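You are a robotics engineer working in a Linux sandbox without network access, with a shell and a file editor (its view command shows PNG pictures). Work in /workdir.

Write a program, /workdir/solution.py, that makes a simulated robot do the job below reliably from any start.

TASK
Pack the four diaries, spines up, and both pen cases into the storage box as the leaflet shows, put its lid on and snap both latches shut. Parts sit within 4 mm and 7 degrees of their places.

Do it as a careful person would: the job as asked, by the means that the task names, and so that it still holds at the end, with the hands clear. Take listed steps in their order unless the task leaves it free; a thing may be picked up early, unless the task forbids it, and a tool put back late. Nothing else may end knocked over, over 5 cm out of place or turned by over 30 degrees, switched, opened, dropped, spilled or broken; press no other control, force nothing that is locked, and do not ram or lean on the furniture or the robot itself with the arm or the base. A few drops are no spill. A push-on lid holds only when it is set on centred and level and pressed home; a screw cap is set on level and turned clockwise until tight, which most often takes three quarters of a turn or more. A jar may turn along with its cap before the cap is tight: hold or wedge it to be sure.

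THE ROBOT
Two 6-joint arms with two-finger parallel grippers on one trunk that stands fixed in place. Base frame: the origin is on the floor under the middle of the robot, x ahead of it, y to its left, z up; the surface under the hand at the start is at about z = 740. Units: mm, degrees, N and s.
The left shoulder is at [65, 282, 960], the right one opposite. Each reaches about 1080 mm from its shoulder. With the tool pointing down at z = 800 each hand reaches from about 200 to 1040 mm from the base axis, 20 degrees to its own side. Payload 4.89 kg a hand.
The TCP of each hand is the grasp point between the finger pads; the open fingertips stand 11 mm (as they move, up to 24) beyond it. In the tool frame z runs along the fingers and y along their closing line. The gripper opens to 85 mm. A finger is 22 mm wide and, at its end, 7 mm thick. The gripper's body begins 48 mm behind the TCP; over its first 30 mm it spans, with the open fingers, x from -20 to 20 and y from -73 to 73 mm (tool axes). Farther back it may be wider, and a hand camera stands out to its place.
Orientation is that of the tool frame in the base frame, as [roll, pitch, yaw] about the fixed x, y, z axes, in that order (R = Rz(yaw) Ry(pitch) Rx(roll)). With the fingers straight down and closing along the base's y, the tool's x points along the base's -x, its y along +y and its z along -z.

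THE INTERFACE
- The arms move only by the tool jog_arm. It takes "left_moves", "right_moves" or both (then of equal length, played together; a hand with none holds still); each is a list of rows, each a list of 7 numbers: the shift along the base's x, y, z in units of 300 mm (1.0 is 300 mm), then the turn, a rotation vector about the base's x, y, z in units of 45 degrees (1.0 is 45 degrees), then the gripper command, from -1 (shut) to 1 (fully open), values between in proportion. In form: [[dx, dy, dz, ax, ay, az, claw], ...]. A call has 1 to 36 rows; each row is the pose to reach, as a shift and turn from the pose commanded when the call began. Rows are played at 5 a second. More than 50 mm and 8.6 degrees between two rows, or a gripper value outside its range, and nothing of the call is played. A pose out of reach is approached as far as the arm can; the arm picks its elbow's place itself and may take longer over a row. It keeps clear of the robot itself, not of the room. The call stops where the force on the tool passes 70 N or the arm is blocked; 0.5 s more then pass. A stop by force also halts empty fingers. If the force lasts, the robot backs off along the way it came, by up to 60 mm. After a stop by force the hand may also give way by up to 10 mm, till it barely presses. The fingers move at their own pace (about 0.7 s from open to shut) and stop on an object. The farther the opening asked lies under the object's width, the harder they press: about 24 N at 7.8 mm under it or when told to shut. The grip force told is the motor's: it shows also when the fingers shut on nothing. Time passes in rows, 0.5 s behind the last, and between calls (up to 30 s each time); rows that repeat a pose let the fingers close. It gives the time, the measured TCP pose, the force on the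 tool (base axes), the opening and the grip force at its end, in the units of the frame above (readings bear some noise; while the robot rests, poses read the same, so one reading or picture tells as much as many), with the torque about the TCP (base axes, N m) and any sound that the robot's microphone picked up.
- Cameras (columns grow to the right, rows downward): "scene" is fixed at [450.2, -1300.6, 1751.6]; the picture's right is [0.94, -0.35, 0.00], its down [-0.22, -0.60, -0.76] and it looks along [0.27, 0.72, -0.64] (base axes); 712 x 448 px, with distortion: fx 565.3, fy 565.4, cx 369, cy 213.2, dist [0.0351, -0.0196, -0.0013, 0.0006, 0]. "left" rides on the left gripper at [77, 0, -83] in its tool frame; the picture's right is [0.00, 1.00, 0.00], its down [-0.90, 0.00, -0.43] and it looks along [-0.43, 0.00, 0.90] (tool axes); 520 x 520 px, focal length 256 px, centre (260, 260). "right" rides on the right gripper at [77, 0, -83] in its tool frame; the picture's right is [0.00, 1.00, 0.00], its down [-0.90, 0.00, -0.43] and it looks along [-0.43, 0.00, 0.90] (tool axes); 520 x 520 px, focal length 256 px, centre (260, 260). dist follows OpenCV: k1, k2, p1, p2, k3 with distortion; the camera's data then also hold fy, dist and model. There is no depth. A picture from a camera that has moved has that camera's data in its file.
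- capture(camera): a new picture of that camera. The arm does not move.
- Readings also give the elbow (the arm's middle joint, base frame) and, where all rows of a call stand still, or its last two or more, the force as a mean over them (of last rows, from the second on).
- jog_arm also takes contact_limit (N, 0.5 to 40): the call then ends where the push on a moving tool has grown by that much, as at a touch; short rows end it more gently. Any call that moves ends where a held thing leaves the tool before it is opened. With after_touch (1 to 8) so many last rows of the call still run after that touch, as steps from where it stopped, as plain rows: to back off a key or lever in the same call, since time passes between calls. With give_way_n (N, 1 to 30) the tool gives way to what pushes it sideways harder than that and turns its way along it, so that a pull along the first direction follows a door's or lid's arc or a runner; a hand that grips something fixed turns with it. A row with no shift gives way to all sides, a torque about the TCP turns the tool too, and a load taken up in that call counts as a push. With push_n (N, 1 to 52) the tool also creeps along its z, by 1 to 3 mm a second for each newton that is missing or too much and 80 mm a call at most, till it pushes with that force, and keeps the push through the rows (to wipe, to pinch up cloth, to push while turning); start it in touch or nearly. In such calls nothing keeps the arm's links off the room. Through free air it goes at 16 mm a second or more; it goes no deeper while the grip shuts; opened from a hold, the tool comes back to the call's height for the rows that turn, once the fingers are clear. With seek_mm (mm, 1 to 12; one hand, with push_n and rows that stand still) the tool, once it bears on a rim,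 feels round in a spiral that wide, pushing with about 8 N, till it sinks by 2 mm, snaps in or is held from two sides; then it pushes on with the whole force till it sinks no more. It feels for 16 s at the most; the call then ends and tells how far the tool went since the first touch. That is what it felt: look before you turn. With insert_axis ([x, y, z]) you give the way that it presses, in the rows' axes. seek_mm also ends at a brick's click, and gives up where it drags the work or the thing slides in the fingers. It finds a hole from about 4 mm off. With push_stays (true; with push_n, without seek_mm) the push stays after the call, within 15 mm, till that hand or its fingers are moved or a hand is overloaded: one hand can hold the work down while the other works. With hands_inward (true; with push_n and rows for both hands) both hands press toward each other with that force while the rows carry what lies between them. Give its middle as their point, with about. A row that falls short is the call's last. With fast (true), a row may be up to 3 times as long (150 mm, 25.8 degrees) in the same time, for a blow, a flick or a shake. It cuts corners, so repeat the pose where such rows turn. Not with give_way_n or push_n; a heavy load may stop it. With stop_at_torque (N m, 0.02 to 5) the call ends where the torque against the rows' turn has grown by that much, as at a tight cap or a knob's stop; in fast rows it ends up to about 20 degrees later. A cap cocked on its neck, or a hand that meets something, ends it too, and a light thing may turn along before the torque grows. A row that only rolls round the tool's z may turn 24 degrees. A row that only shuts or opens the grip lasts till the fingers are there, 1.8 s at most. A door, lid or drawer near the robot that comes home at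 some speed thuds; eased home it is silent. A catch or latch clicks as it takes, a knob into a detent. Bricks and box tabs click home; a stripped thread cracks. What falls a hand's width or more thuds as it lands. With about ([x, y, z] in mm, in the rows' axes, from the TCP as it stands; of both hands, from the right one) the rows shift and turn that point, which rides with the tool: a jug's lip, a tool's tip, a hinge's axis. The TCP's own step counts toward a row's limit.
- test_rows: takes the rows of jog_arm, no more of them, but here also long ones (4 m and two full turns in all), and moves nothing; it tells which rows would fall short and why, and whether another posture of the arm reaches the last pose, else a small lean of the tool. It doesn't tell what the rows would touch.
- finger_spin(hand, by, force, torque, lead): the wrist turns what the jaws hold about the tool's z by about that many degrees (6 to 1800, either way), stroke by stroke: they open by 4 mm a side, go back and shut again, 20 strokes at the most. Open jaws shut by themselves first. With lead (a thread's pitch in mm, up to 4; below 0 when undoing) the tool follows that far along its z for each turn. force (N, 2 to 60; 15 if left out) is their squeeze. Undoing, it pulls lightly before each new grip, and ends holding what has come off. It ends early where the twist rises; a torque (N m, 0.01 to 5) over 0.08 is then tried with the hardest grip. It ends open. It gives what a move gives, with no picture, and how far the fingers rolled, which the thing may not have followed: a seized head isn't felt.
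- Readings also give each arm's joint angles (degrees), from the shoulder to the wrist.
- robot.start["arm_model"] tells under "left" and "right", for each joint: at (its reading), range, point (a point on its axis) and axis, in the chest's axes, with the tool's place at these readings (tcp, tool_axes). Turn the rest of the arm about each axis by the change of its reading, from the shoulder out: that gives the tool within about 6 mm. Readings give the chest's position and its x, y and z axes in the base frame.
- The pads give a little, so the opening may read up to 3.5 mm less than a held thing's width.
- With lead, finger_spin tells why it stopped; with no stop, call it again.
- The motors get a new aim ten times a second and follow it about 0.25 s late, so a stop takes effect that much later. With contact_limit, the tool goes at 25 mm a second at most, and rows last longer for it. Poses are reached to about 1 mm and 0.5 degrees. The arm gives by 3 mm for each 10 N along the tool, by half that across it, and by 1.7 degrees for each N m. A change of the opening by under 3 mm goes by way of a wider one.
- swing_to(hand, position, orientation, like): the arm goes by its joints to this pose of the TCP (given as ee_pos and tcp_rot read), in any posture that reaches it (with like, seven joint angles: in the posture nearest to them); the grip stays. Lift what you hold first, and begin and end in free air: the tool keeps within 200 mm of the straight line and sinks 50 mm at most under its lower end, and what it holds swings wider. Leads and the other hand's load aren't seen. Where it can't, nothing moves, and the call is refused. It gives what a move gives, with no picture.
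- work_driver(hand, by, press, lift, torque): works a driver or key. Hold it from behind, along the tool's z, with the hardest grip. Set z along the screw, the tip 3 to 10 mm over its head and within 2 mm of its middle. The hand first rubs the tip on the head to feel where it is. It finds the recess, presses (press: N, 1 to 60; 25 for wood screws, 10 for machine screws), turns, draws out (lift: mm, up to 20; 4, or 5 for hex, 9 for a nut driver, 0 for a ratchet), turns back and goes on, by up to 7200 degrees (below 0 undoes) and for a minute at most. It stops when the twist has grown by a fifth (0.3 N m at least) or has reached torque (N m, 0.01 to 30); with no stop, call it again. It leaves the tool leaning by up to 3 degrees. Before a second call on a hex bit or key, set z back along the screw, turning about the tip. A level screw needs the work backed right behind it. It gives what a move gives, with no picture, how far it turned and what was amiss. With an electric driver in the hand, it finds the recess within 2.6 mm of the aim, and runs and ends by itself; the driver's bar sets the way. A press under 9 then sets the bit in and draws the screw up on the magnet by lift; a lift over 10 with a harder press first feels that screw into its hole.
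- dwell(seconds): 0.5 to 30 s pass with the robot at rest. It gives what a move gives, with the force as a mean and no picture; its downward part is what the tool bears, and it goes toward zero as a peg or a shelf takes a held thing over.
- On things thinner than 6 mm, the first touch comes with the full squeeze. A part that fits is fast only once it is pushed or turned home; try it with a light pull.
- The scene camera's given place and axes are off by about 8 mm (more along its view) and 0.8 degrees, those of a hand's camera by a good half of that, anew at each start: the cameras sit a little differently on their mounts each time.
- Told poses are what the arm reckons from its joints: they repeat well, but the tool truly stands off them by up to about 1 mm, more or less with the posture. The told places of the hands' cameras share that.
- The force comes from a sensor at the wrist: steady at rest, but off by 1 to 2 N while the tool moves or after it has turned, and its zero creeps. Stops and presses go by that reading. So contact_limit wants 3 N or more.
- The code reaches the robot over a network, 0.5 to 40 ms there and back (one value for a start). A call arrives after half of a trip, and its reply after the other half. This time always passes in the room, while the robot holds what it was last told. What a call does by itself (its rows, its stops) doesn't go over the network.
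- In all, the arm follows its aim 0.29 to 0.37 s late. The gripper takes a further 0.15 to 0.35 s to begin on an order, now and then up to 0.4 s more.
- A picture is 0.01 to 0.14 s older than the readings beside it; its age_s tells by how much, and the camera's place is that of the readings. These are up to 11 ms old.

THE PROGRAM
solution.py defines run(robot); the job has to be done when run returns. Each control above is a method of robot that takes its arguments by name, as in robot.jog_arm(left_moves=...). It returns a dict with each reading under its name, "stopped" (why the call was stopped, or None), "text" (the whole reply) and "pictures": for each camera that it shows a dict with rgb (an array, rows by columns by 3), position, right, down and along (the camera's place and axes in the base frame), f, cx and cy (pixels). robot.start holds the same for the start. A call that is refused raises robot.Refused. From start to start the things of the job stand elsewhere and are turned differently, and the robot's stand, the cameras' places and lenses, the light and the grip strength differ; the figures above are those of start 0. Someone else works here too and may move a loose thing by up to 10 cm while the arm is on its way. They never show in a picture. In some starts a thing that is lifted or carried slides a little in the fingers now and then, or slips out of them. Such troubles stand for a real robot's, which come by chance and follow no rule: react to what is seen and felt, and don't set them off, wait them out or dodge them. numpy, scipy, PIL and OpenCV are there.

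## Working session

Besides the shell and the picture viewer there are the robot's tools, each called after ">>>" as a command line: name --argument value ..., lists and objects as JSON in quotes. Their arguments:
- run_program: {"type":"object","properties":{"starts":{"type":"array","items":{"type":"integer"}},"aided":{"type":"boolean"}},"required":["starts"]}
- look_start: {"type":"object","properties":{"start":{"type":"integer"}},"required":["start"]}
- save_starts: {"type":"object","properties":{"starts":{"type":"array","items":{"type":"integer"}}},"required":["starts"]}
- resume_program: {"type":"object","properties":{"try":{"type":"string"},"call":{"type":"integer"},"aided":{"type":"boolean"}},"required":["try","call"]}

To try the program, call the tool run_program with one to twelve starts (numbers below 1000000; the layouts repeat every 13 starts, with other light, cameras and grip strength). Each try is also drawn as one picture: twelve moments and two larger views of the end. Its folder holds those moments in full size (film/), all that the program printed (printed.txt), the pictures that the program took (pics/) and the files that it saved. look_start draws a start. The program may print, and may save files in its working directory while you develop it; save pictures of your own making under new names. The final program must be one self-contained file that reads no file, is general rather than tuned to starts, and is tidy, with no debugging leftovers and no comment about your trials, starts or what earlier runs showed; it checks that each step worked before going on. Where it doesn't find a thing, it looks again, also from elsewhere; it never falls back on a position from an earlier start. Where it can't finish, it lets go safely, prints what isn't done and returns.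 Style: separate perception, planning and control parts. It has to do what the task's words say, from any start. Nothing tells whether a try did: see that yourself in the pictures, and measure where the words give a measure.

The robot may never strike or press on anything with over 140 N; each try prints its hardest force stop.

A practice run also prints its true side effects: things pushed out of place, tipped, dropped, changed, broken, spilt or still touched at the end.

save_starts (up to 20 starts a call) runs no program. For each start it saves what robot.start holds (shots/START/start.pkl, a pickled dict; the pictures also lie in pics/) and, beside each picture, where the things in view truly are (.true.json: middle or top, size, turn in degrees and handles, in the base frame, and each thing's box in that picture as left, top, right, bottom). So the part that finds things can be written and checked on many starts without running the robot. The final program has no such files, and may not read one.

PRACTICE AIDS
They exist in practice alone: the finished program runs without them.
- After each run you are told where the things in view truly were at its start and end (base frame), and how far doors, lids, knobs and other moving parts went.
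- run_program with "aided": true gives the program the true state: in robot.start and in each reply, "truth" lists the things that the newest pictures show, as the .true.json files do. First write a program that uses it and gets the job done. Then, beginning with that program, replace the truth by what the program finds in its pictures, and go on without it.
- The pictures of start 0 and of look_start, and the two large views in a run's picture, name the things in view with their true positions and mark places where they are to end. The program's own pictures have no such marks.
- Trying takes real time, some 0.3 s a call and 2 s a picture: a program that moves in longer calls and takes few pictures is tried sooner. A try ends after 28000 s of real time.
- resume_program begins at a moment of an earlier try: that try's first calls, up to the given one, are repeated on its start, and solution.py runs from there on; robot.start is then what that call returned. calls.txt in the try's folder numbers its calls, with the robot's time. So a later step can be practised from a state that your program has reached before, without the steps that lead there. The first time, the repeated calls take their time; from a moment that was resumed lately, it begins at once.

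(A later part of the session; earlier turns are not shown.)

```bash
cd /workdir/dev; ls -la . src; cat build.sh; cat dbg.py
```

```text
.:
total 112
drwxr-xr-x 3 agent agent 4096 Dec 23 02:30 .
drwxr-xr-x 7 agent agent 4096 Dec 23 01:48 ..
-rw-r--r-- 1 agent agent 4008 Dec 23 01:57 base.py
-rwxr-xr-x 1 agent agent  241 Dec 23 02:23 build.sh
-rw-r--r-- 1 agent agent  261 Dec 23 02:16 data.py
-rw-r--r-- 1 agent agent 3297 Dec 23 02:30 dbg.py
-rw-r--r-- 1 agent agent  671 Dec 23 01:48 e1.py
-rw-r--r-- 1 agent agent 2004 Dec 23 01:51 e2.py
-rw-r--r-- 1 agent agent 2958 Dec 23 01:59 e3.py
-rw-r--r-- 1 agent agent 1448 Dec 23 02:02 e4.py
-rw-r--r-- 1 agent agent 1825 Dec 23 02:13 e5.py
-rw-r--r-- 1 agent agent  716 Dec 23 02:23 e6.py
-rw-r--r-- 1 agent agent 1296 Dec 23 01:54 g2.py
-rw-r--r-- 1 agent agent 1114 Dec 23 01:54 g3.py
-rw-r--r-- 1 agent agent 1063 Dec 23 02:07 g4.py
-rw-r--r-- 1 agent agent 2892 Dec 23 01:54 geo.py
-rw-r--r-- 1 agent agent 2309 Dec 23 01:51 kin.py
-rw-r--r-- 1 agent agent 2096 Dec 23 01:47 lib.py
drwxr-xr-x 2 agent agent 4096 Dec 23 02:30 src
-rw-r--r-- 1 agent agent  625 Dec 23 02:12 t2.py
-rw-r--r-- 1 agent agent  427 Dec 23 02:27 t3.py
-rw-r--r-- 1 agent agent  467 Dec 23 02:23 t4.py
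-rw-r--r-- 1 agent agent  427 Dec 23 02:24 t5.py
-rw-r--r-- 1 agent agent  863 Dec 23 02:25 t6.py
-rw-r--r-- 1 agent agent 1638 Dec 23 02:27 t7.py
-rw-r--r-- 1 agent agent  857 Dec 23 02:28 t8.py
-rw-r--r-- 1 agent agent 2353 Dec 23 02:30 tp.py
-rw-r--r-- 1 agent agent 1645 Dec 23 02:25 ts.py

src:
total 92
drwxr-xr-x 2 agent agent  4096 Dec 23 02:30 .
drwxr-xr-x 3 agent agent  4096 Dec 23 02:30 ..
-rw-r--r-- 1 agent agent  1243 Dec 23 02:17 a_grip.py
-rw-r--r-- 1 agent agent  6093 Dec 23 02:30 a_head.py
-rw-r--r-- 1 agent agent  2682 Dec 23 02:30 a_scene.py
-rw-r--r-- 1 agent agent 11297 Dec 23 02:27 b_see.py
-rw-r--r-- 1 agent agent  8450 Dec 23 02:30 b_things.py
-rw-r--r-- 1 agent agent  2650 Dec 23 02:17 c_arm.py
-rw-r--r-- 1 agent agent  4220 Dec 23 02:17 c_world.py
-rw-r--r-- 1 agent agent 11596 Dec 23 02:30 d_plan.py
-rw-r--r-- 1 agent agent  3736 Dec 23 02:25 e_hand.py
-rw-r--r-- 1 agent agent 15688 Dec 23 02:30 f_job.py
#!/bin/bash
cd /workdir/dev/src; cat a_head.py a_grip.py a_scene.py b_see.py b_things.py c_arm.py c_world.py d_plan.py e_hand.py $(ls f_job.py 2>/dev/null) > /workdir/solution.py
cd ..; for f in "$@"; do cat $f >> /workdir/solution.py; done


# ---------------- debug layer ----------------
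import pickle, time, traceback, sys
np.set_printoptions(precision=1, suppress=True, linewidth=200)
DBG = dict(truth={}, log=[], n=0, t=0, out=open('dbg.txt', 'w'))
def six(T): return np.r_[T[:3,3],Rotation.from_matrix(T[:3,:3]).as_euler('xyz',degrees=True)]
def dprint(*a): print(f"[{DBG['n']} {DBG['t']:.0f}s]", *a, file=DBG['out'], flush=True)
def tru(thing):
    t=DBG['truth'].get('ribbed storage box' if thing is None else 'handled box lid' if thing is LID else thing.name)
    return t
def vs(thing,pose):
    t=tru(thing)
    if not t or t['n']<DBG['n']-1: return ''
    c=transform(inv(pose),[t['centre']])[0]-(0,0,82.5 if thing is None else 19.7 if thing is LID else thing.size[2]/2)
    return f"true-est {c} yaw {(t['yaw']+(90 if thing is LID else 0)-heading(pose)+90)%180-90:.1f} tilt {t['tilt']}/{slant(pose):.1f}"
def trace_note(kind, thing, r, extra):
    name = thing.name[:6] if thing else ''
    if isinstance(r, Fit):
        e = six(extra) if kind=='hand' else '' if extra is None else f'{extra:.2f}'
        dprint('   ', kind, name, f"sup {r.support:.2f} n {r.found} d {r.doubt:.1f}", e, vs(thing, r.pose) or six(r.pose)[[0,1,2,5]])
    elif isinstance(r, np.ndarray): dprint(' ', kind, name, six(r), extra or '')
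    else: dprint(' ', kind, name, r, extra)
    return r
class Spy:
    def __init__(s, robot): s.r=robot; s.Refused=robot.Refused; s.start=robot.start; s.note(robot.start)
    def note(s, r):
        for t in r.get('truth') or []: DBG['truth'][t['name']]=dict(t,n=DBG['n'])
        DBG['t']=r.get('t',DBG['t'])
    def __getattr__(s, name):
        def call(**k):
            r=getattr(s.r,name)(**k); DBG['n']+=1; s.note(r)
            if r.get('stopped') or r.get('heard'):
                side='left' if 'left_moves' in k else 'right'
                dprint('STOP' if r.get('stopped') else 'HEARD', side, r.get('stopped'), r.get('heard'), r.get(side+'_ee_pos'), r.get(side+'_ft_force'), r.get(side+'_width'))
            return r
        return call
_View=View
class View(_View):
    def __init__(s, picture, mount, tool, opening):
        super().__init__(picture, mount, tool, opening)
        DBG['log'].append(dict(n=DBG['n'],picture={k:v for k,v in picture.items()},mount=mount,tool=tool,width=opening,truth=dict(DBG['truth']),
            scene=dump_scene(DBG['work'].scene)))
def dump_scene(sc): return dict(box=sc.box,places={t.name:p for t,p in sc.places.items()},stands={t.name:p for t,p in sc.stands.items()},shut=sc.shut)
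_Workplace=Workplace
class Workplace(_Workplace):
    def __init__(s, robot): super().__init__(robot); DBG['work']=s
_plan_carry=plan_carry
def plan_carry(scene, thing):
    t0=time.time(); c=_plan_carry(scene, thing)
    if c:
        g=c.grip; tip=g[:3,3]+24*g[:3,2]
        dprint(f"PLAN {thing.name} {c.side} cost {c.cost:.1f} lean {math.degrees(math.atan2(g[1,2],-g[2,2])):.0f} tip {tip} cam {transform(g,[CAMERA])[0]} {c.dock.tilt},{c.dock.spare} -> {c.goal.owner.name} {c.goal.in_box} {c.goal.turn} ({time.time()-t0:.1f}s)")
    return c
_run=run
def run(robot):
    try: globals().get('EXPERIMENT',_run)(Spy(robot))
    except Exception: dprint(traceback.format_exc()); print(traceback.format_exc()[-600:])
    finally: pickle.dump(DBG['log'],open('log.pkl','wb'))
```

```bash
cd /workdir/dev/src; cat a_head.py a_grip.py a_scene.py
```

```text
"""Packs four diaries and two pen cases into the storage box, puts the lid on and latches it.

Perception fits outlines of the known things to the hand cameras' pictures, planning chooses
grasps and paths within the arms' reach, and control carries them out and checks each step.
Lengths are in mm and angles in degrees; a pose is a 4 x 4 matrix in the base frame.
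"""
import functools
import itertools
import math
from dataclasses import dataclass, field, replace

import cv2
import numpy as np
from scipy.ndimage import gaussian_filter, gaussian_filter1d, map_coordinates
from scipy.optimize import least_squares
from scipy.spatial.transform import Rotation, Slerp

# ======================================================================================
# The things of the job
# ======================================================================================

TABLE = 740.0
TABLE_FRONT = 640.0             # the box's foot is never dragged nearer than this


@dataclass(frozen=True)
class Thing:
    """Something to carry. Its frame lies in the middle of its underside, with z up.

    For a diary, x runs from the front cover to the back and y along the spine; for the lid,
    y runs along the handle. So the fingers always close along x.
    """
    name: str
    size: tuple
    grip: float                 # width between the fingers
    weight: float               # N
    hue: float | None = None    # of the top face; None for white
    slot: float = 0.0           # place along the box's x


DIARY, PEN_CASE = (28.0, 170.0, 124.0), (18.0, 170.0, 120.0)
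SPINE = 7.5                     # how far a spine's colour reaches down a diary's end

# The leaflet's steps 2 to 4, two parts to a step, the one at the box's end first. The box's x
# runs from the wide slots to the narrow ones, and the diaries' backs face that way.
PARTS = (
    Thing("blue diary", DIARY, 28.0, 3.9, 217.0, -110.0),
    Thing("pink diary", DIARY, 28.0, 3.9, 338.0, -62.0),
    Thing("purple diary", DIARY, 28.0, 3.9, 272.0, -14.0),
    Thing("white diary", DIARY, 28.0, 3.9, None, 34.0),
    Thing("yellow pen case", PEN_CASE, 18.0, 1.4, 49.0, 115.0),
    Thing("green pen case", PEN_CASE, 18.0, 1.4, 118.0, 77.0),
)
LID = Thing("lid", (246.0, 332.0, 17.0), 20.0, 1.7)

# Heights above the table, or above the lid's underside for its handle.
RACK_FLOOR, RACK_PEGS = 10.0, 44.0
BOX_FLOOR, BOX_RIBS, BOX_RIM, LID_SEAT = 4.0, 50.0, 165.3, 152.0
HANDLE_FOOT, HANDLE_TOP, HANDLE_REACH = 17.0, 39.0, 63.0

# The box's three beads as rounded rectangles: half length, half width, radius, height.
FOOT_BEAD = (132.5, 90.6, 18.4, 2.0)
FLANGE_BEAD = (159.5, 116.8, 37.0, 151.5)
TOP_BEAD = (149.6, 106.4, 29.2, 163.8)
RIBS, RIB_ROW = (-86.0, -38.0, 10.0, 58.0, 96.0), 48.0

HINGE = (169.5, 144.3)          # a latch's hinge: distance from the box's middle, height
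LATCH_HALF, LATCH_HUE = 42.0, 40.0

FINGERTIP = 24.0                # beyond the TCP, with the fingers nearly shut
CAMERA = np.array([77.0, 0.0, -83.0])


class Trouble(Exception):
    """A step did not work out; the message says what was seen or felt."""


# ======================================================================================
# Geometry
# ======================================================================================

DOWN = np.diag([-1.0, 1.0, -1.0, 1.0])
inv = np.linalg.inv


def frame(x=0.0, y=0.0, z=0.0, roll=0.0, tilt=0.0, yaw=0.0):
    """Poses from shifts and turns about the fixed x, y and z; the arguments broadcast."""
    values = np.stack(np.broadcast_arrays(x, y, z, roll, tilt, yaw), axis=-1).astype(float)
    flat = values.reshape(-1, 6)
    poses = np.tile(np.eye(4), (len(flat), 1, 1))
    poses[:, :3, :3] = Rotation.from_euler("xyz", flat[:, 3:], degrees=True).as_matrix()
    poses[:, :3, 3] = flat[:, :3]
    return poses.reshape(values.shape[:-1] + (4, 4))


def transform(poses, points):
    return np.asarray(points) @ np.swapaxes(poses[..., :3, :3], -1, -2) + poses[..., None, :3, 3]


def combinations(*axes):
    """All combinations of the given values, one array for each argument."""
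    return np.array(list(itertools.product(*axes)), float).T


def heading(pose):
    return math.degrees(math.atan2(pose[1, 0], pose[0, 0]))


def slant(pose):
    return math.degrees(math.acos(np.clip(pose[2, 2], -1.0, 1.0)))


def apart(a, b):
    """Distance and angle between two poses."""
    turn = Rotation.from_matrix(b[:3, :3] @ a[:3, :3].T)
    return np.linalg.norm(b[:3, 3] - a[:3, 3]), math.degrees(turn.magnitude())


def close(a, b, distance, angle):
    shift, turn = apart(a, b)
    return shift <= distance and turn <= angle


def facing(pose, other):
    """The pose or its half turn, whichever points its x more like the other's."""
    return pose if pose[:3, 0] @ other[:3, 0] >= 0 else pose @ frame(yaw=180)


def blend(a, b, step, turn, long_way=False):
    """Poses after a up to b, turning about the vertical either way round and tipping the rest."""
    _, _, sine, cosine = Rotation.from_matrix(b[:3, :3] @ a[:3, :3].T).as_quat()
    spin = (math.degrees(2 * math.atan2(sine, cosine)) + 180) % 360 - 180
    rest = Rotation.from_matrix((frame(yaw=-spin) @ b)[:3, :3] @ a[:3, :3].T).as_rotvec()
    if long_way:
        spin -= math.copysign(360, spin)
    shift = b[:3, 3] - a[:3, 3]
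    angle = math.hypot(spin, math.degrees(np.linalg.norm(rest)))
    count = max(1, math.ceil(np.linalg.norm(shift) / step), math.ceil(angle / turn))
    share = np.arange(1, count + 1) / count
    poses = frame(yaw=spin * share)
    poses[:, :3, :3] @= Rotation.from_rotvec(share[:, None] * rest).as_matrix() @ a[:3, :3]
    poses[:, :3, 3] = a[:3, 3] + share[:, None] * shift
    return poses


def part_way(low, high, height):
    """The pose at this height above low on the straight way to high."""
    share = height / (high[2, 3] - low[2, 3])
    turn = Rotation.from_matrix(high[:3, :3] @ low[:3, :3].T).as_rotvec()
    pose = frame(*(low[:3, 3] + share * (high[:3, 3] - low[:3, 3])))
    pose[:3, :3] = Rotation.from_rotvec(share * turn).as_matrix() @ low[:3, :3]
    return pose


def gripper_balls(opening):
    """Balls (x, y, z, radius in the tool frame) that fill the gripper at this opening."""
    pad = opening / 2
    tip = math.sqrt(57.5**2 - (pad - 5.7)**2) - 33.0
    inner, outer = np.array([pad + 7.5, tip - 44.5]), np.array([pad + 25.5, tip - 51.0])
    pivot = np.array([30.6, -83.5])
    span = np.linalg.norm(outer - pivot)
    swing = (math.atan2(*(outer - pivot)[::-1])
             - math.acos((31.7**2 + span**2 - 47.7**2) / (2 * 31.7 * span)))
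    crank = pivot + 31.7 * np.array([math.cos(swing), math.sin(swing)])
    quarter = [(7.5, pad + 3.7, tip - back, 3.7) for back in (3.7, 13, 23, 33)]
    quarter += [(4.0, pad + 9.5, tip - back, 4.0) for back in (13, 22, 31)]
    quarter += [(13.5, *point, 6.0) for point in np.linspace(inner, (13.2, -77.5), 3)]
    quarter += [(7.5, *(outer + share * (crank - outer)), 6.0)
                for share in (0, 0.1, 0.2, 0.3, 0.45, 0.7, 1)]
    fingers = [(sx * x, sy * y, z, r) for x, y, z, r in quarter for sx in (1, -1) for sy in (1, -1)]
    body = [(0, 18, -85, 22), (0, -18, -85, 22), (0, 0, -112, 38), (0, 0, -145, 40),
            (0, 0, -190, 44), (86, 0, -98, 23), (-43, 0, -82, 19), (-43, 0, -104, 19)]
    return np.array(fingers + body, float)

def solid(thing, pose):
    """A thing as a block: the pose of its middle and its half sizes."""
    half = np.array(thing.size) / 2
    return pose @ frame(z=half[2]), half


def block_points(thing):
    """Points all along a thing's edges, in its frame."""
    x, y, z = thing.size
    axes = [np.linspace(a, b, 2 + int((b - a) // 15))
            for a, b in ((-x / 2, x / 2), (-y / 2, y / 2), (0, z))]
    points = combinations(*axes).T
    outermost = (points == points.min(axis=0)) | (points == points.max(axis=0))
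    return points[outermost.sum(axis=1) >= 2]


@dataclass(frozen=True)
class Spot:
    """Where a thing can be set down: a thing's home in the box, or the place it was found at."""
    owner: Thing
    in_box: bool
    turn: float = 0.0


@dataclass
class Scene:
    """Where things were last seen. What a hand holds is not among the places."""
    box: np.ndarray | None = None
    places: dict = field(default_factory=dict)
    stands: dict = field(default_factory=dict)      # the rack's slots and the lid's first place
    shut: frozenset = frozenset()                   # the box's ends (1, -1) whose latch is shut

    def without(self, thing):
        return replace(self, places={t: p for t, p in self.places.items() if t != thing})

    def with_box(self, box):
        """The scene with the box, and what is in or on it, at another pose."""
        shift = box @ inv(self.box)
        return replace(self, box=box, places={thing: shift @ pose if self.in_box(pose) else pose
                                              for thing, pose in self.places.items()})

    def in_box(self, pose):
        return bool((np.abs((inv(self.box) @ pose)[:2, 3]) < TOP_BEAD[:2]).all())

    def home(self, thing):
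        return self.box @ frame(x=thing.slot, z=LID_SEAT if thing is LID else BOX_FLOOR)

    def at(self, spot):
        pose = self.home(spot.owner) if spot.in_box else self.stands[spot.owner]
        return pose @ frame(yaw=spot.turn)

    def hinge(self, end):
        """A latch's frame: x outward, y along the hinge."""
        return self.box @ frame(yaw=90 - 90 * end) @ frame(x=HINGE[0], z=HINGE[1])

    def blocks(self):
        """All that is opaque; the box itself is clear."""
        blocks = [solid(thing, pose) for thing, pose in self.places.items()]
        blocks += [(pose @ frame(z=RACK_PEGS / 2 - RACK_FLOOR), np.array([27, 65, RACK_PEGS / 2]))
                   for thing, pose in self.stands.items() if thing is not LID]
        if self.box is not None:
            blocks += [(self.hinge(end) @ frame(x=14, z=-7), np.array([17, LATCH_HALF, 9]))
                       for end in {1, -1} - self.shut]
        return blocks
```

```bash
cd /workdir/dev/src; cat b_see.py b_things.py
```

```text
# ======================================================================================
# Perception: fitting outlines to pictures
# ======================================================================================

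FLAT, UPRIGHT, FREE = (0, 1, 5), (0, 1, 2, 5), (0, 1, 2, 3, 4, 5)   # arguments of frame() to fit
IN_FINGERS = (0, 1, 2, 3, 5)


def told_mount(picture, tool):
    """The camera's pose in the tool frame, as the robot tells it."""
    camera = np.eye(4)
    camera[:3] = np.column_stack([picture[key] for key in ("right", "down", "along", "position")])
    return inv(tool) @ camera


class View:
    """A hand camera's picture, balanced so that its typical grey is (1, 1, 1)."""

    def __init__(self, picture, mount, tool, opening):
        self.mount, self.tool = mount, tool
        self.focal, self.centre = picture["f"], np.array([picture["cx"], picture["cy"]]) - 0.5
        rgb = np.asarray(picture["rgb"], np.float32) + 4
        self.open = self.beside_gripper(rgb.shape[:2], opening)
        pixels = rgb[self.open][::7]
        cast = np.median(pixels / pixels.mean(axis=1, keepdims=True), axis=0)
        self.colour = rgb / (cast * np.median(pixels))
        self.grey = np.log(self.colour.mean(axis=2))

    @property
    def camera(self):
        return self.tool @ self.mount

    def project(self, points):
        local = transform(inv(self.camera), points)
        return local[..., :2] / np.maximum(local[..., 2:], 1.0) * self.focal + self.centre

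    def beside_gripper(self, shape, opening):
        """The pixels that show neither the gripper nor the picture's border."""
        mask = np.zeros(shape, np.uint8)
        body = self.project(transform(self.tool, [(19, 0, -49)]))[0, 1]
        mask[4:min(int(body), shape[0] - 4), 4:-4] = 1
        balls = gripper_balls(opening)
        corners = combinations((-1, 1), (-1, 1), (-1, 1)).T
        for sign in (1, -1):
            finger = balls[(sign * balls[:, 1] > 0) & (balls[:, 3] < 10), None]
            hull = (finger[..., :3] + (finger[..., 3:] + 1) * corners).reshape(-1, 3)
            pixels = self.project(transform(self.tool, hull)).astype(np.int32)
            cv2.fillConvexPoly(mask, cv2.convexHull(pixels), 0)
        return mask > 0

    def sample(self, image, points):
        pixels = self.project(points)
        return map_coordinates(image, [pixels[..., 1], pixels[..., 0]], float, order=1)

    def shows(self, points, blocks=()):
        """Which points are in the picture, hidden neither by the gripper nor by a block."""
        seen = self.sample(self.open, points) > 0.99
        for pose, half in blocks:
            eye = (inv(pose) @ self.camera)[:3, 3]
            rays = transform(inv(pose), points) - eye + 1e-9
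            crossings = np.sort([(-half - 1 - eye) / rays, (half + 1 - eye) / rays], axis=0)
            enters, leaves = crossings[0].max(axis=-1), crossings[1].min(axis=-1)
            seen &= (enters > leaves) | (enters > 1) | (leaves < 0)
        return seen

    def likeness(self, hue):
        """How much of a hue each pixel holds; for None, how white it is."""
        angles = np.radians((hue or 0) - np.array([0, 120, 240], np.float32))
        along, across = self.colour @ np.cos(angles), self.colour @ np.sin(angles)
        if hue is None:
            return np.maximum(self.colour.mean(axis=2) - 2 * np.hypot(along, across) - 0.6, 0)
        return np.maximum(along - 1.2 * np.abs(across), 0)


@dataclass
class Outline:
    """Points on a thing's lines, in its frame: thin bright lines, or else edges that have
    their bright side to the left of the tangent as seen from above."""
    points: np.ndarray
    tangents: np.ndarray
    thin: bool = False

    def __add__(self, other):
        return Outline(np.vstack([self.points, other.points]),
                       np.vstack([self.tangents, other.tangents]), self.thin)

    def __getitem__(self, chosen):
        return Outline(self.points[chosen], self.tangents[chosen], self.thin)

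    def lowered(self, drop):
        return Outline(self.points - np.multiply.outer(drop, (0, 0, 1)), self.tangents, self.thin)

    def fronting(self, eye):
        """Which points of a top's outline have the side face under them turned to the eye."""
        return np.vecdot(eye - self.points, np.cross(self.tangents, (0, 0, 1))) > 0


def rounded_rectangle(a, b, radius, height, counts, thin=False):
    """An outline with so many points on each side along x, each side along y and each corner."""
    along_x, along_y, arc = ((np.arange(count) + 0.5) / max(count, 1) for count in counts)
    half = [((a - radius) * (2 * t - 1), -b, 0.0) for t in along_x]
    half += [(a, (b - radius) * (2 * t - 1), math.pi / 2) for t in along_y]
    half += [(a - radius + radius * math.sin(turn), side * (b - radius) - radius * math.cos(turn),
              turn) for side in (-1, 1) for turn in (arc + (side > 0)) * math.pi / 2]
    x, y, turn = np.array(half + [(-x, -y, turn + math.pi) for x, y, turn in half]).T
    return Outline(np.column_stack([x, y, 0 * x + height]),
                   np.column_stack([np.cos(turn), np.sin(turn), 0 * x]), thin)


def line_strengths(view, image, plane, cells, cell, thin):
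    """The picture laid onto a plane: for 16 directions, how clearly a line runs through each cell."""
    axis = (np.arange(-2 * cells, 2 * cells + 2) - 0.5) * cell / 2
    grid = transform(plane, np.dstack(np.meshgrid(axis, axis, 0.0)))
    pixels = view.project(grid).astype(np.float32)
    flat = cv2.remap(image.astype(np.float32), pixels, None, cv2.INTER_LINEAR,
                     borderMode=cv2.BORDER_REPLICATE)
    seen = cv2.remap(view.open.astype(np.float32), pixels, None, cv2.INTER_NEAREST)
    dy, dx = np.gradient(cv2.GaussianBlur(flat, (0, 0), 0.9))
    (dyy, dxy), dxx = np.gradient(dy), np.gradient(dx, axis=1)
    strengths = []
    for turn in np.arange(16) * math.pi / 8:
        nx, ny = -math.sin(turn), math.cos(turn)
        if thin:
            across = nx * nx * dxx + 2 * nx * ny * dxy + ny * ny * dyy
            strength = (-across - np.abs(dxx + dyy - across)) / 0.02
        else:
            strength = (nx * dx + ny * dy - np.abs(ny * dx - nx * dy)) / 0.06
        strength = cv2.dilate(np.tanh(np.maximum(strength, 0)) * seen, np.ones((3, 3)))
        strengths.append(cv2.resize(strength, None, fx=0.5, fy=0.5, interpolation=cv2.INTER_AREA))
    return strengths


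def search(view, image, outline, around, reach, swing, count=3):
    """The poses, shifted and turned in the plane of around, at which the outline matches best."""
    cell, step = (4.0, 3.0) if reach > 40 else (2.0, 1.5)
    span = int(reach / cell)
    rim = int(np.linalg.norm(outline.points[:, :2], axis=1).max() / cell) + 1
    strengths = {z: line_strengths(view, image, around @ frame(z=z), span + rim, cell, outline.thin)
                 for z in np.unique(outline.points[:, 2])}
    yaws = np.arange(-swing, swing + 0.1, step)
    scores = np.zeros((len(yaws), 2 * span + 1, 2 * span + 1), np.float32)
    directions = np.degrees(np.arctan2(outline.tangents[:, 1], outline.tangents[:, 0]))
    for yaw, score in zip(yaws, scores):
        corners = np.round(transform(frame(yaw=yaw), outline.points) / cell).astype(int) + rim
        sectors = np.round((directions + yaw) / 22.5).astype(int) % 16
        for (x, y, _), z, sector in zip(corners, outline.points[:, 2], sectors):
            score += strengths[z][sector][y:y + len(score), x:x + len(score)]
    best, poses = scores.max(axis=0), []
    for _ in range(count):
        y, x = np.unravel_index(best.argmax(), best.shape)
        poses.append(around @ frame((x - span) * cell, (y - span) * cell,
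                                    yaw=yaws[scores[:, y, x].argmax()]))
        cv2.circle(best, (int(x), int(y)), 4, 0, -1)
    return poses


@dataclass
class Marks:
    """Where a picture shows the lines of an outline."""
    view: View
    points: np.ndarray
    pixels: np.ndarray
    across: np.ndarray
    sought: int

    def misses(self, pose):
        return np.vecdot(self.view.project(transform(pose, self.points)) - self.pixels, self.across)


def trace(view, image, outline, pose, window, blocks):
    """Looks for the outline's lines within so many pixels of where this pose puts them."""
    outline = outline[view.shows(transform(pose, outline.points), blocks)]
    pixels = view.project(transform(pose, outline.points))
    along = view.project(transform(pose, outline.points + outline.tangents)) - pixels
    along /= np.linalg.norm(along, axis=1, keepdims=True)
    across = along[:, ::-1] * (1, -1)
    steps = np.arange(-window - 4, window + 4.01, 0.25)
    strip = (pixels[:, None, None] + across[:, None, None] * steps[:, None, None]
             + along[:, None, None] * np.arange(-2, 3)[:, None])
    profiles = map_coordinates(image, [strip[..., 1], strip[..., 0]], float, order=1,
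                               mode="nearest").mean(axis=2)
    if outline.thin:
        response = -gaussian_filter1d(profiles, 4.8, order=2, truncate=6) * 16 / 0.012
    else:
        response = gaussian_filter1d(profiles, 4.0, order=1) * 4 / 0.025
    response[:, np.abs(steps) > window] = 0
    offsets = steps[np.argmax(response * (1 - 0.4 * (steps / window)**2), axis=1)]
    found = (response.max(axis=1) > 1) & (np.abs(offsets) < window)
    return Marks(view, outline.points[found], (pixels + across * offsets[:, None])[found],
                 across[found], len(found))


@dataclass
class Fit:
    pose: np.ndarray
    support: float              # share of the lines in sight that were found in their place
    found: int
    doubt: float                # mm or degrees for one pixel of noise, in the worst direction

    def good(self, support=0.6, found=25, doubt=1.5):
        return self.support >= support and self.found >= found and self.doubt <= doubt


def nudge(free, values):
    arguments = np.zeros(6)
    arguments[list(free)] = values
    return frame(*arguments)


def robust_step(misses, spread, scale):
    """The values that bring most of misses(values) to zero, and how doubtful the worst one is.

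    spread tells how large each value is likely to be; scale, which misses count as outliers.
    """
    start = misses(np.zeros(len(spread)))
    slopes = np.column_stack([misses(0.1 * unit) - start for unit in np.eye(len(spread))]) / 0.1
    values = np.zeros(len(spread))
    for wide in np.geomspace(8, 1, 10):
        weighted = slopes.T / (1 + ((start + slopes @ values) / (wide * scale))**2)
        covariance = inv(weighted @ slopes + np.diag(1.0 / np.square(spread)))
        values = -covariance @ weighted @ start
    return values, math.sqrt(covariance.diagonal().max())


def fit(tracer, pose, free, windows=(4, 2.5, 2)):
    """Refines a pose; tracer(pose, window) gives the marks of one or more pictures."""
    def misses(values):
        moved = pose @ nudge(free, values)
        return np.concatenate([m.misses(moved) for m in marks])

    for window in windows:
        marks = tracer(pose, window)
        values, doubt = robust_step(misses, np.full(len(free), 10.0), window / 5)
        pose = pose @ nudge(free, values)
    found = int((np.abs(misses(0)) < 1.0).sum())
    return Fit(pose, found / max(sum(m.sought for m in marks), 1), found, doubt)


# ======================================================================================
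# Perception: the box, the parts and the lid
# ======================================================================================

BOX_OUTLINE = (rounded_rectangle(*FOOT_BEAD, (20, 14, 3), thin=True)
               + rounded_rectangle(*FLANGE_BEAD, (16, 12, 4), thin=True)
               + rounded_rectangle(*TOP_BEAD, (16, 12, 4), thin=True))


def below(view, height):
    """A level frame at this height in the middle of what the view shows."""
    eye, way = view.camera[:3, 3], view.tool[:3, :3] @ (-0.14, 0, 1)
    return frame(*(eye + way * (height - eye[2]) / way[2]))


def best_fit(tracer, poses, free, windows=(4, 2.5, 2)):
    return max((fit(tracer, pose, free, windows) for pose in poses),
               key=lambda result: result.found * result.support)


def find_box(view, blocks, around=None, free=FLAT):
    """The box near a pose or anywhere in the view. Its two ends look alike here."""
    def tracer(pose, window):
        return [trace(view, view.grey, BOX_OUTLINE, pose, window, blocks)]

    if around is None:
        poses = search(view, view.grey, BOX_OUTLINE[::2], below(view, TABLE), 400, 90, 2)
    else:
        poses = [around, *search(view, view.grey, BOX_OUTLINE, around, 24, 6, 1)]
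    if free == FLAT:
        return trace_note("box", None, best_fit(tracer, poses, free), None)
    poses = [pose @ frame(z=height) for pose in poses for height in (-8, 0, 8)]
    return best_fit(tracer, poses, free, (7, 5, 3, 2, 2))


def calibrate(views, box):
    """Finds how a camera sits on its hand from its views of the box, and corrects its mount.

    Returns the box's pose and, for each view, by how many pixels it typically misses that pose.
    """
    def misses(values):
        mount[:] = before @ frame(*values[3:])
        return np.concatenate([m.misses(box @ nudge(FLAT, values[:3])) for m in marks.values()])

    mount, marks = views[0].mount, {}
    for view in views + views:
        alone = find_box(view, (), box, FREE)
        if alone.good(0.7, 60):
            marks[view] = trace(view, view.grey, BOX_OUTLINE, alone.pose, 2, ())
            before = mount.copy()
            values, _ = robust_step(misses, (20, 20, 5, 3, 3, 6, 0.4, 0.4, 0.4), 0.6)
            mount[:] = before @ frame(*values[3:])
            box = box @ nudge(FLAT, values[:3])
    return box, [np.median(np.abs(marks[view].misses(box))) if view in marks else math.inf
                 for view in views]


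def rib_contrast(views, box):
    """How much brighter the ribs' tops are than their places in a box turned half round."""
    tops = combinations(RIBS, (-RIB_ROW - 4, -RIB_ROW + 4, RIB_ROW - 4, RIB_ROW + 4), [BOX_RIBS]).T
    contrasts = []
    for view in views:
        here, there = (transform(pose, tops) for pose in (box, box @ frame(yaw=180)))
        contrast = view.sample(view.grey, here) - view.sample(view.grey, there)
        contrasts += list(contrast[view.shows(here) & view.shows(there)])
    return np.mean(contrasts)


def top_outline(thing):
    if thing is LID:
        return rounded_rectangle(122.4, 165.4, 40.3, 13.1, (14, 20, 3))
    x, y, z = thing.size
    return rounded_rectangle(x / 2 + 0.2, y / 2 + 0.2, 4.0, z, (6, 28, 0))


def handle_outline():
    """The edges of the lid's dark, arched strap."""
    reach, foot, arch = 65.3, 14.5, 23.5
    t, across = np.linspace(-0.92, 0.92, 18), np.linspace(-6, 6, 5)
    points = np.vstack([
        np.column_stack([10.3 + 0 * t, reach * t, foot + arch * (1 - 0.85 * t**2 - 0.15 * t**4)]),
        combinations(across, [reach], [foot]).T])
    tangents = np.vstack([np.column_stack([0 * t, 0 * t - 1, 2 * arch / reach * t]),
                          np.tile((1, 0, 0), (len(across), 1))])
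    return Outline(points, tangents) + Outline(points * (-1, -1, 1), tangents * (-1, -1, 1))


def image_of(view, thing):
    return view.colour.mean(axis=2) if thing is LID else view.likeness(thing.hue)


def outline_from(thing, eye):
    """The edges that bound the thing's colour when it is seen from this point in its frame."""
    top = top_outline(thing)
    fronting = top.fronting(eye)
    if thing is LID:
        return top[~fronting] + handle_outline()
    has_band = thing.size == DIARY and thing.hue is not None
    end = top[fronting & (np.abs(top.tangents[:, 0]) > 0.5)]
    return top[~fronting] + end.lowered(SPINE if has_band else thing.size[2] - 1)


def tracer_of(thing, views, blocks):
    images = [image_of(view, thing) for view in views]

    def tracer(pose, window):
        return [trace(view, image, outline_from(thing, (inv(pose) @ view.camera)[:3, 3]), pose,
                      window, blocks) for view, image in zip(views, images)]
    return tracer


def filled(view, thing, pose):
    """How strongly the thing's colour fills its top at this pose."""
    x, y, z = thing.size
    points = transform(pose, combinations((-x / 4, x / 4), np.linspace(-0.45, 0.45, 12) * y, [z]).T)
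    values = view.sample(image_of(view, thing), points)[view.shows(points)]
    return np.percentile(values, 20) if len(values) else 0.0


def find_thing(view, thing, blocks, around, reach=16, swing=6):
    """The pose of a part or the lid, level at the height of around and near it, or None."""
    poses = search(view, image_of(view, thing), top_outline(thing), around, reach, swing)
    result = best_fit(tracer_of(thing, [view], blocks), [around, *poses], FLAT)
    least = 0.15 if thing.hue is not None else 0.4
    trace_note("thing", thing, result, filled(view, thing, result.pose))
    return result.pose if result.good(0.72, 26) and filled(view, thing, result.pose) > least else None


def find_anywhere(view, thing, scene):
    """A part or the lid wherever it stands in the view: in or on the box, or beside it."""
    blocks = scene.without(thing).blocks()
    for height in (0.0, LID_SEAT) if thing is LID else (RACK_FLOOR, BOX_FLOOR):
        pose = find_thing(view, thing, (), below(view, TABLE + height), 400, 90)
        if pose is not None and scene.in_box(pose) == (height in (LID_SEAT, BOX_FLOOR)):
            return pose
    return None


def find_in_hand(views, thing, tool, grip):
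    """How the held thing sits in the fingers now, as a grip, or None. It can only have slid or
    turned between the pads."""
    tracer, expected = tracer_of(thing, views, ()), tool @ inv(grip)
    free = FREE if thing is LID else IN_FINGERS
    result = fit(tracer, expected, free, (8, 4, 2.5, 2))
    if not result.good(0.85, 15, 3):
        pads = frame(*grip[:3, 3] + 15 * grip[:3, 2])
        y, z, roll = combinations((-12, 0, 12), (0, -10), (-12, 0, 12))
        result = best_fit(tracer, expected @ pads @ frame(0, y, z, roll) @ inv(pads), free,
                          (16, 8, 4, 2.5, 2))
    trace_note("hand", thing, result, inv(expected) @ result.pose)
    if not result.good(0.7, 15, 3):
        return None
    if thing is LID:
        return inv(result.pose) @ tool
    slid = inv(expected) @ result.pose
    roll = math.degrees(math.atan2(slid[2, 1], slid[2, 2]))
    return inv(frame(0, slid[1, 3], slid[2, 3], roll)) @ grip


def latch_cover(view, hinge):
    """How much the latch's colour shows on the lid's border, where its lip lies when it is shut."""
    purity = view.likeness(LATCH_HUE) / view.colour.mean(axis=2)
    lip, lid = (transform(hinge, combinations(inward, range(-30, 31, 5), [27]).T)
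                for inward in ((-8, -10), (-30, -34)))
    if not view.shows(lip).all():
        return None
    return np.median(view.sample(purity, lip)) - np.median(view.sample(purity, lid))


def plainness(views, diary, pose, blocks):
    """For the covers at -x and +x, the share of the places in sight that have the spine's hue."""
    x, y, z = diary.size
    shares = []
    for side in (-1, 1):
        points = transform(pose, combinations([side * x / 2], np.linspace(-0.4, 0.4, 25) * y,
                                              np.linspace(0.5, 0.88, 8) * z).T)
        hits = []
        for view in views:
            eye = (inv(pose) @ view.camera)[:3, 3]
            if side * eye[0] - x / 2 > 0.25 * (eye[2] - z):
                purity = view.likeness(diary.hue) / view.colour.mean(axis=2)
                hits += list(view.sample(purity, points[view.shows(points, blocks)]))
        shares.append((round(np.median(hits), 2), round(np.std(hits), 2)) if len(hits) > 30 else None)
    return shares
```

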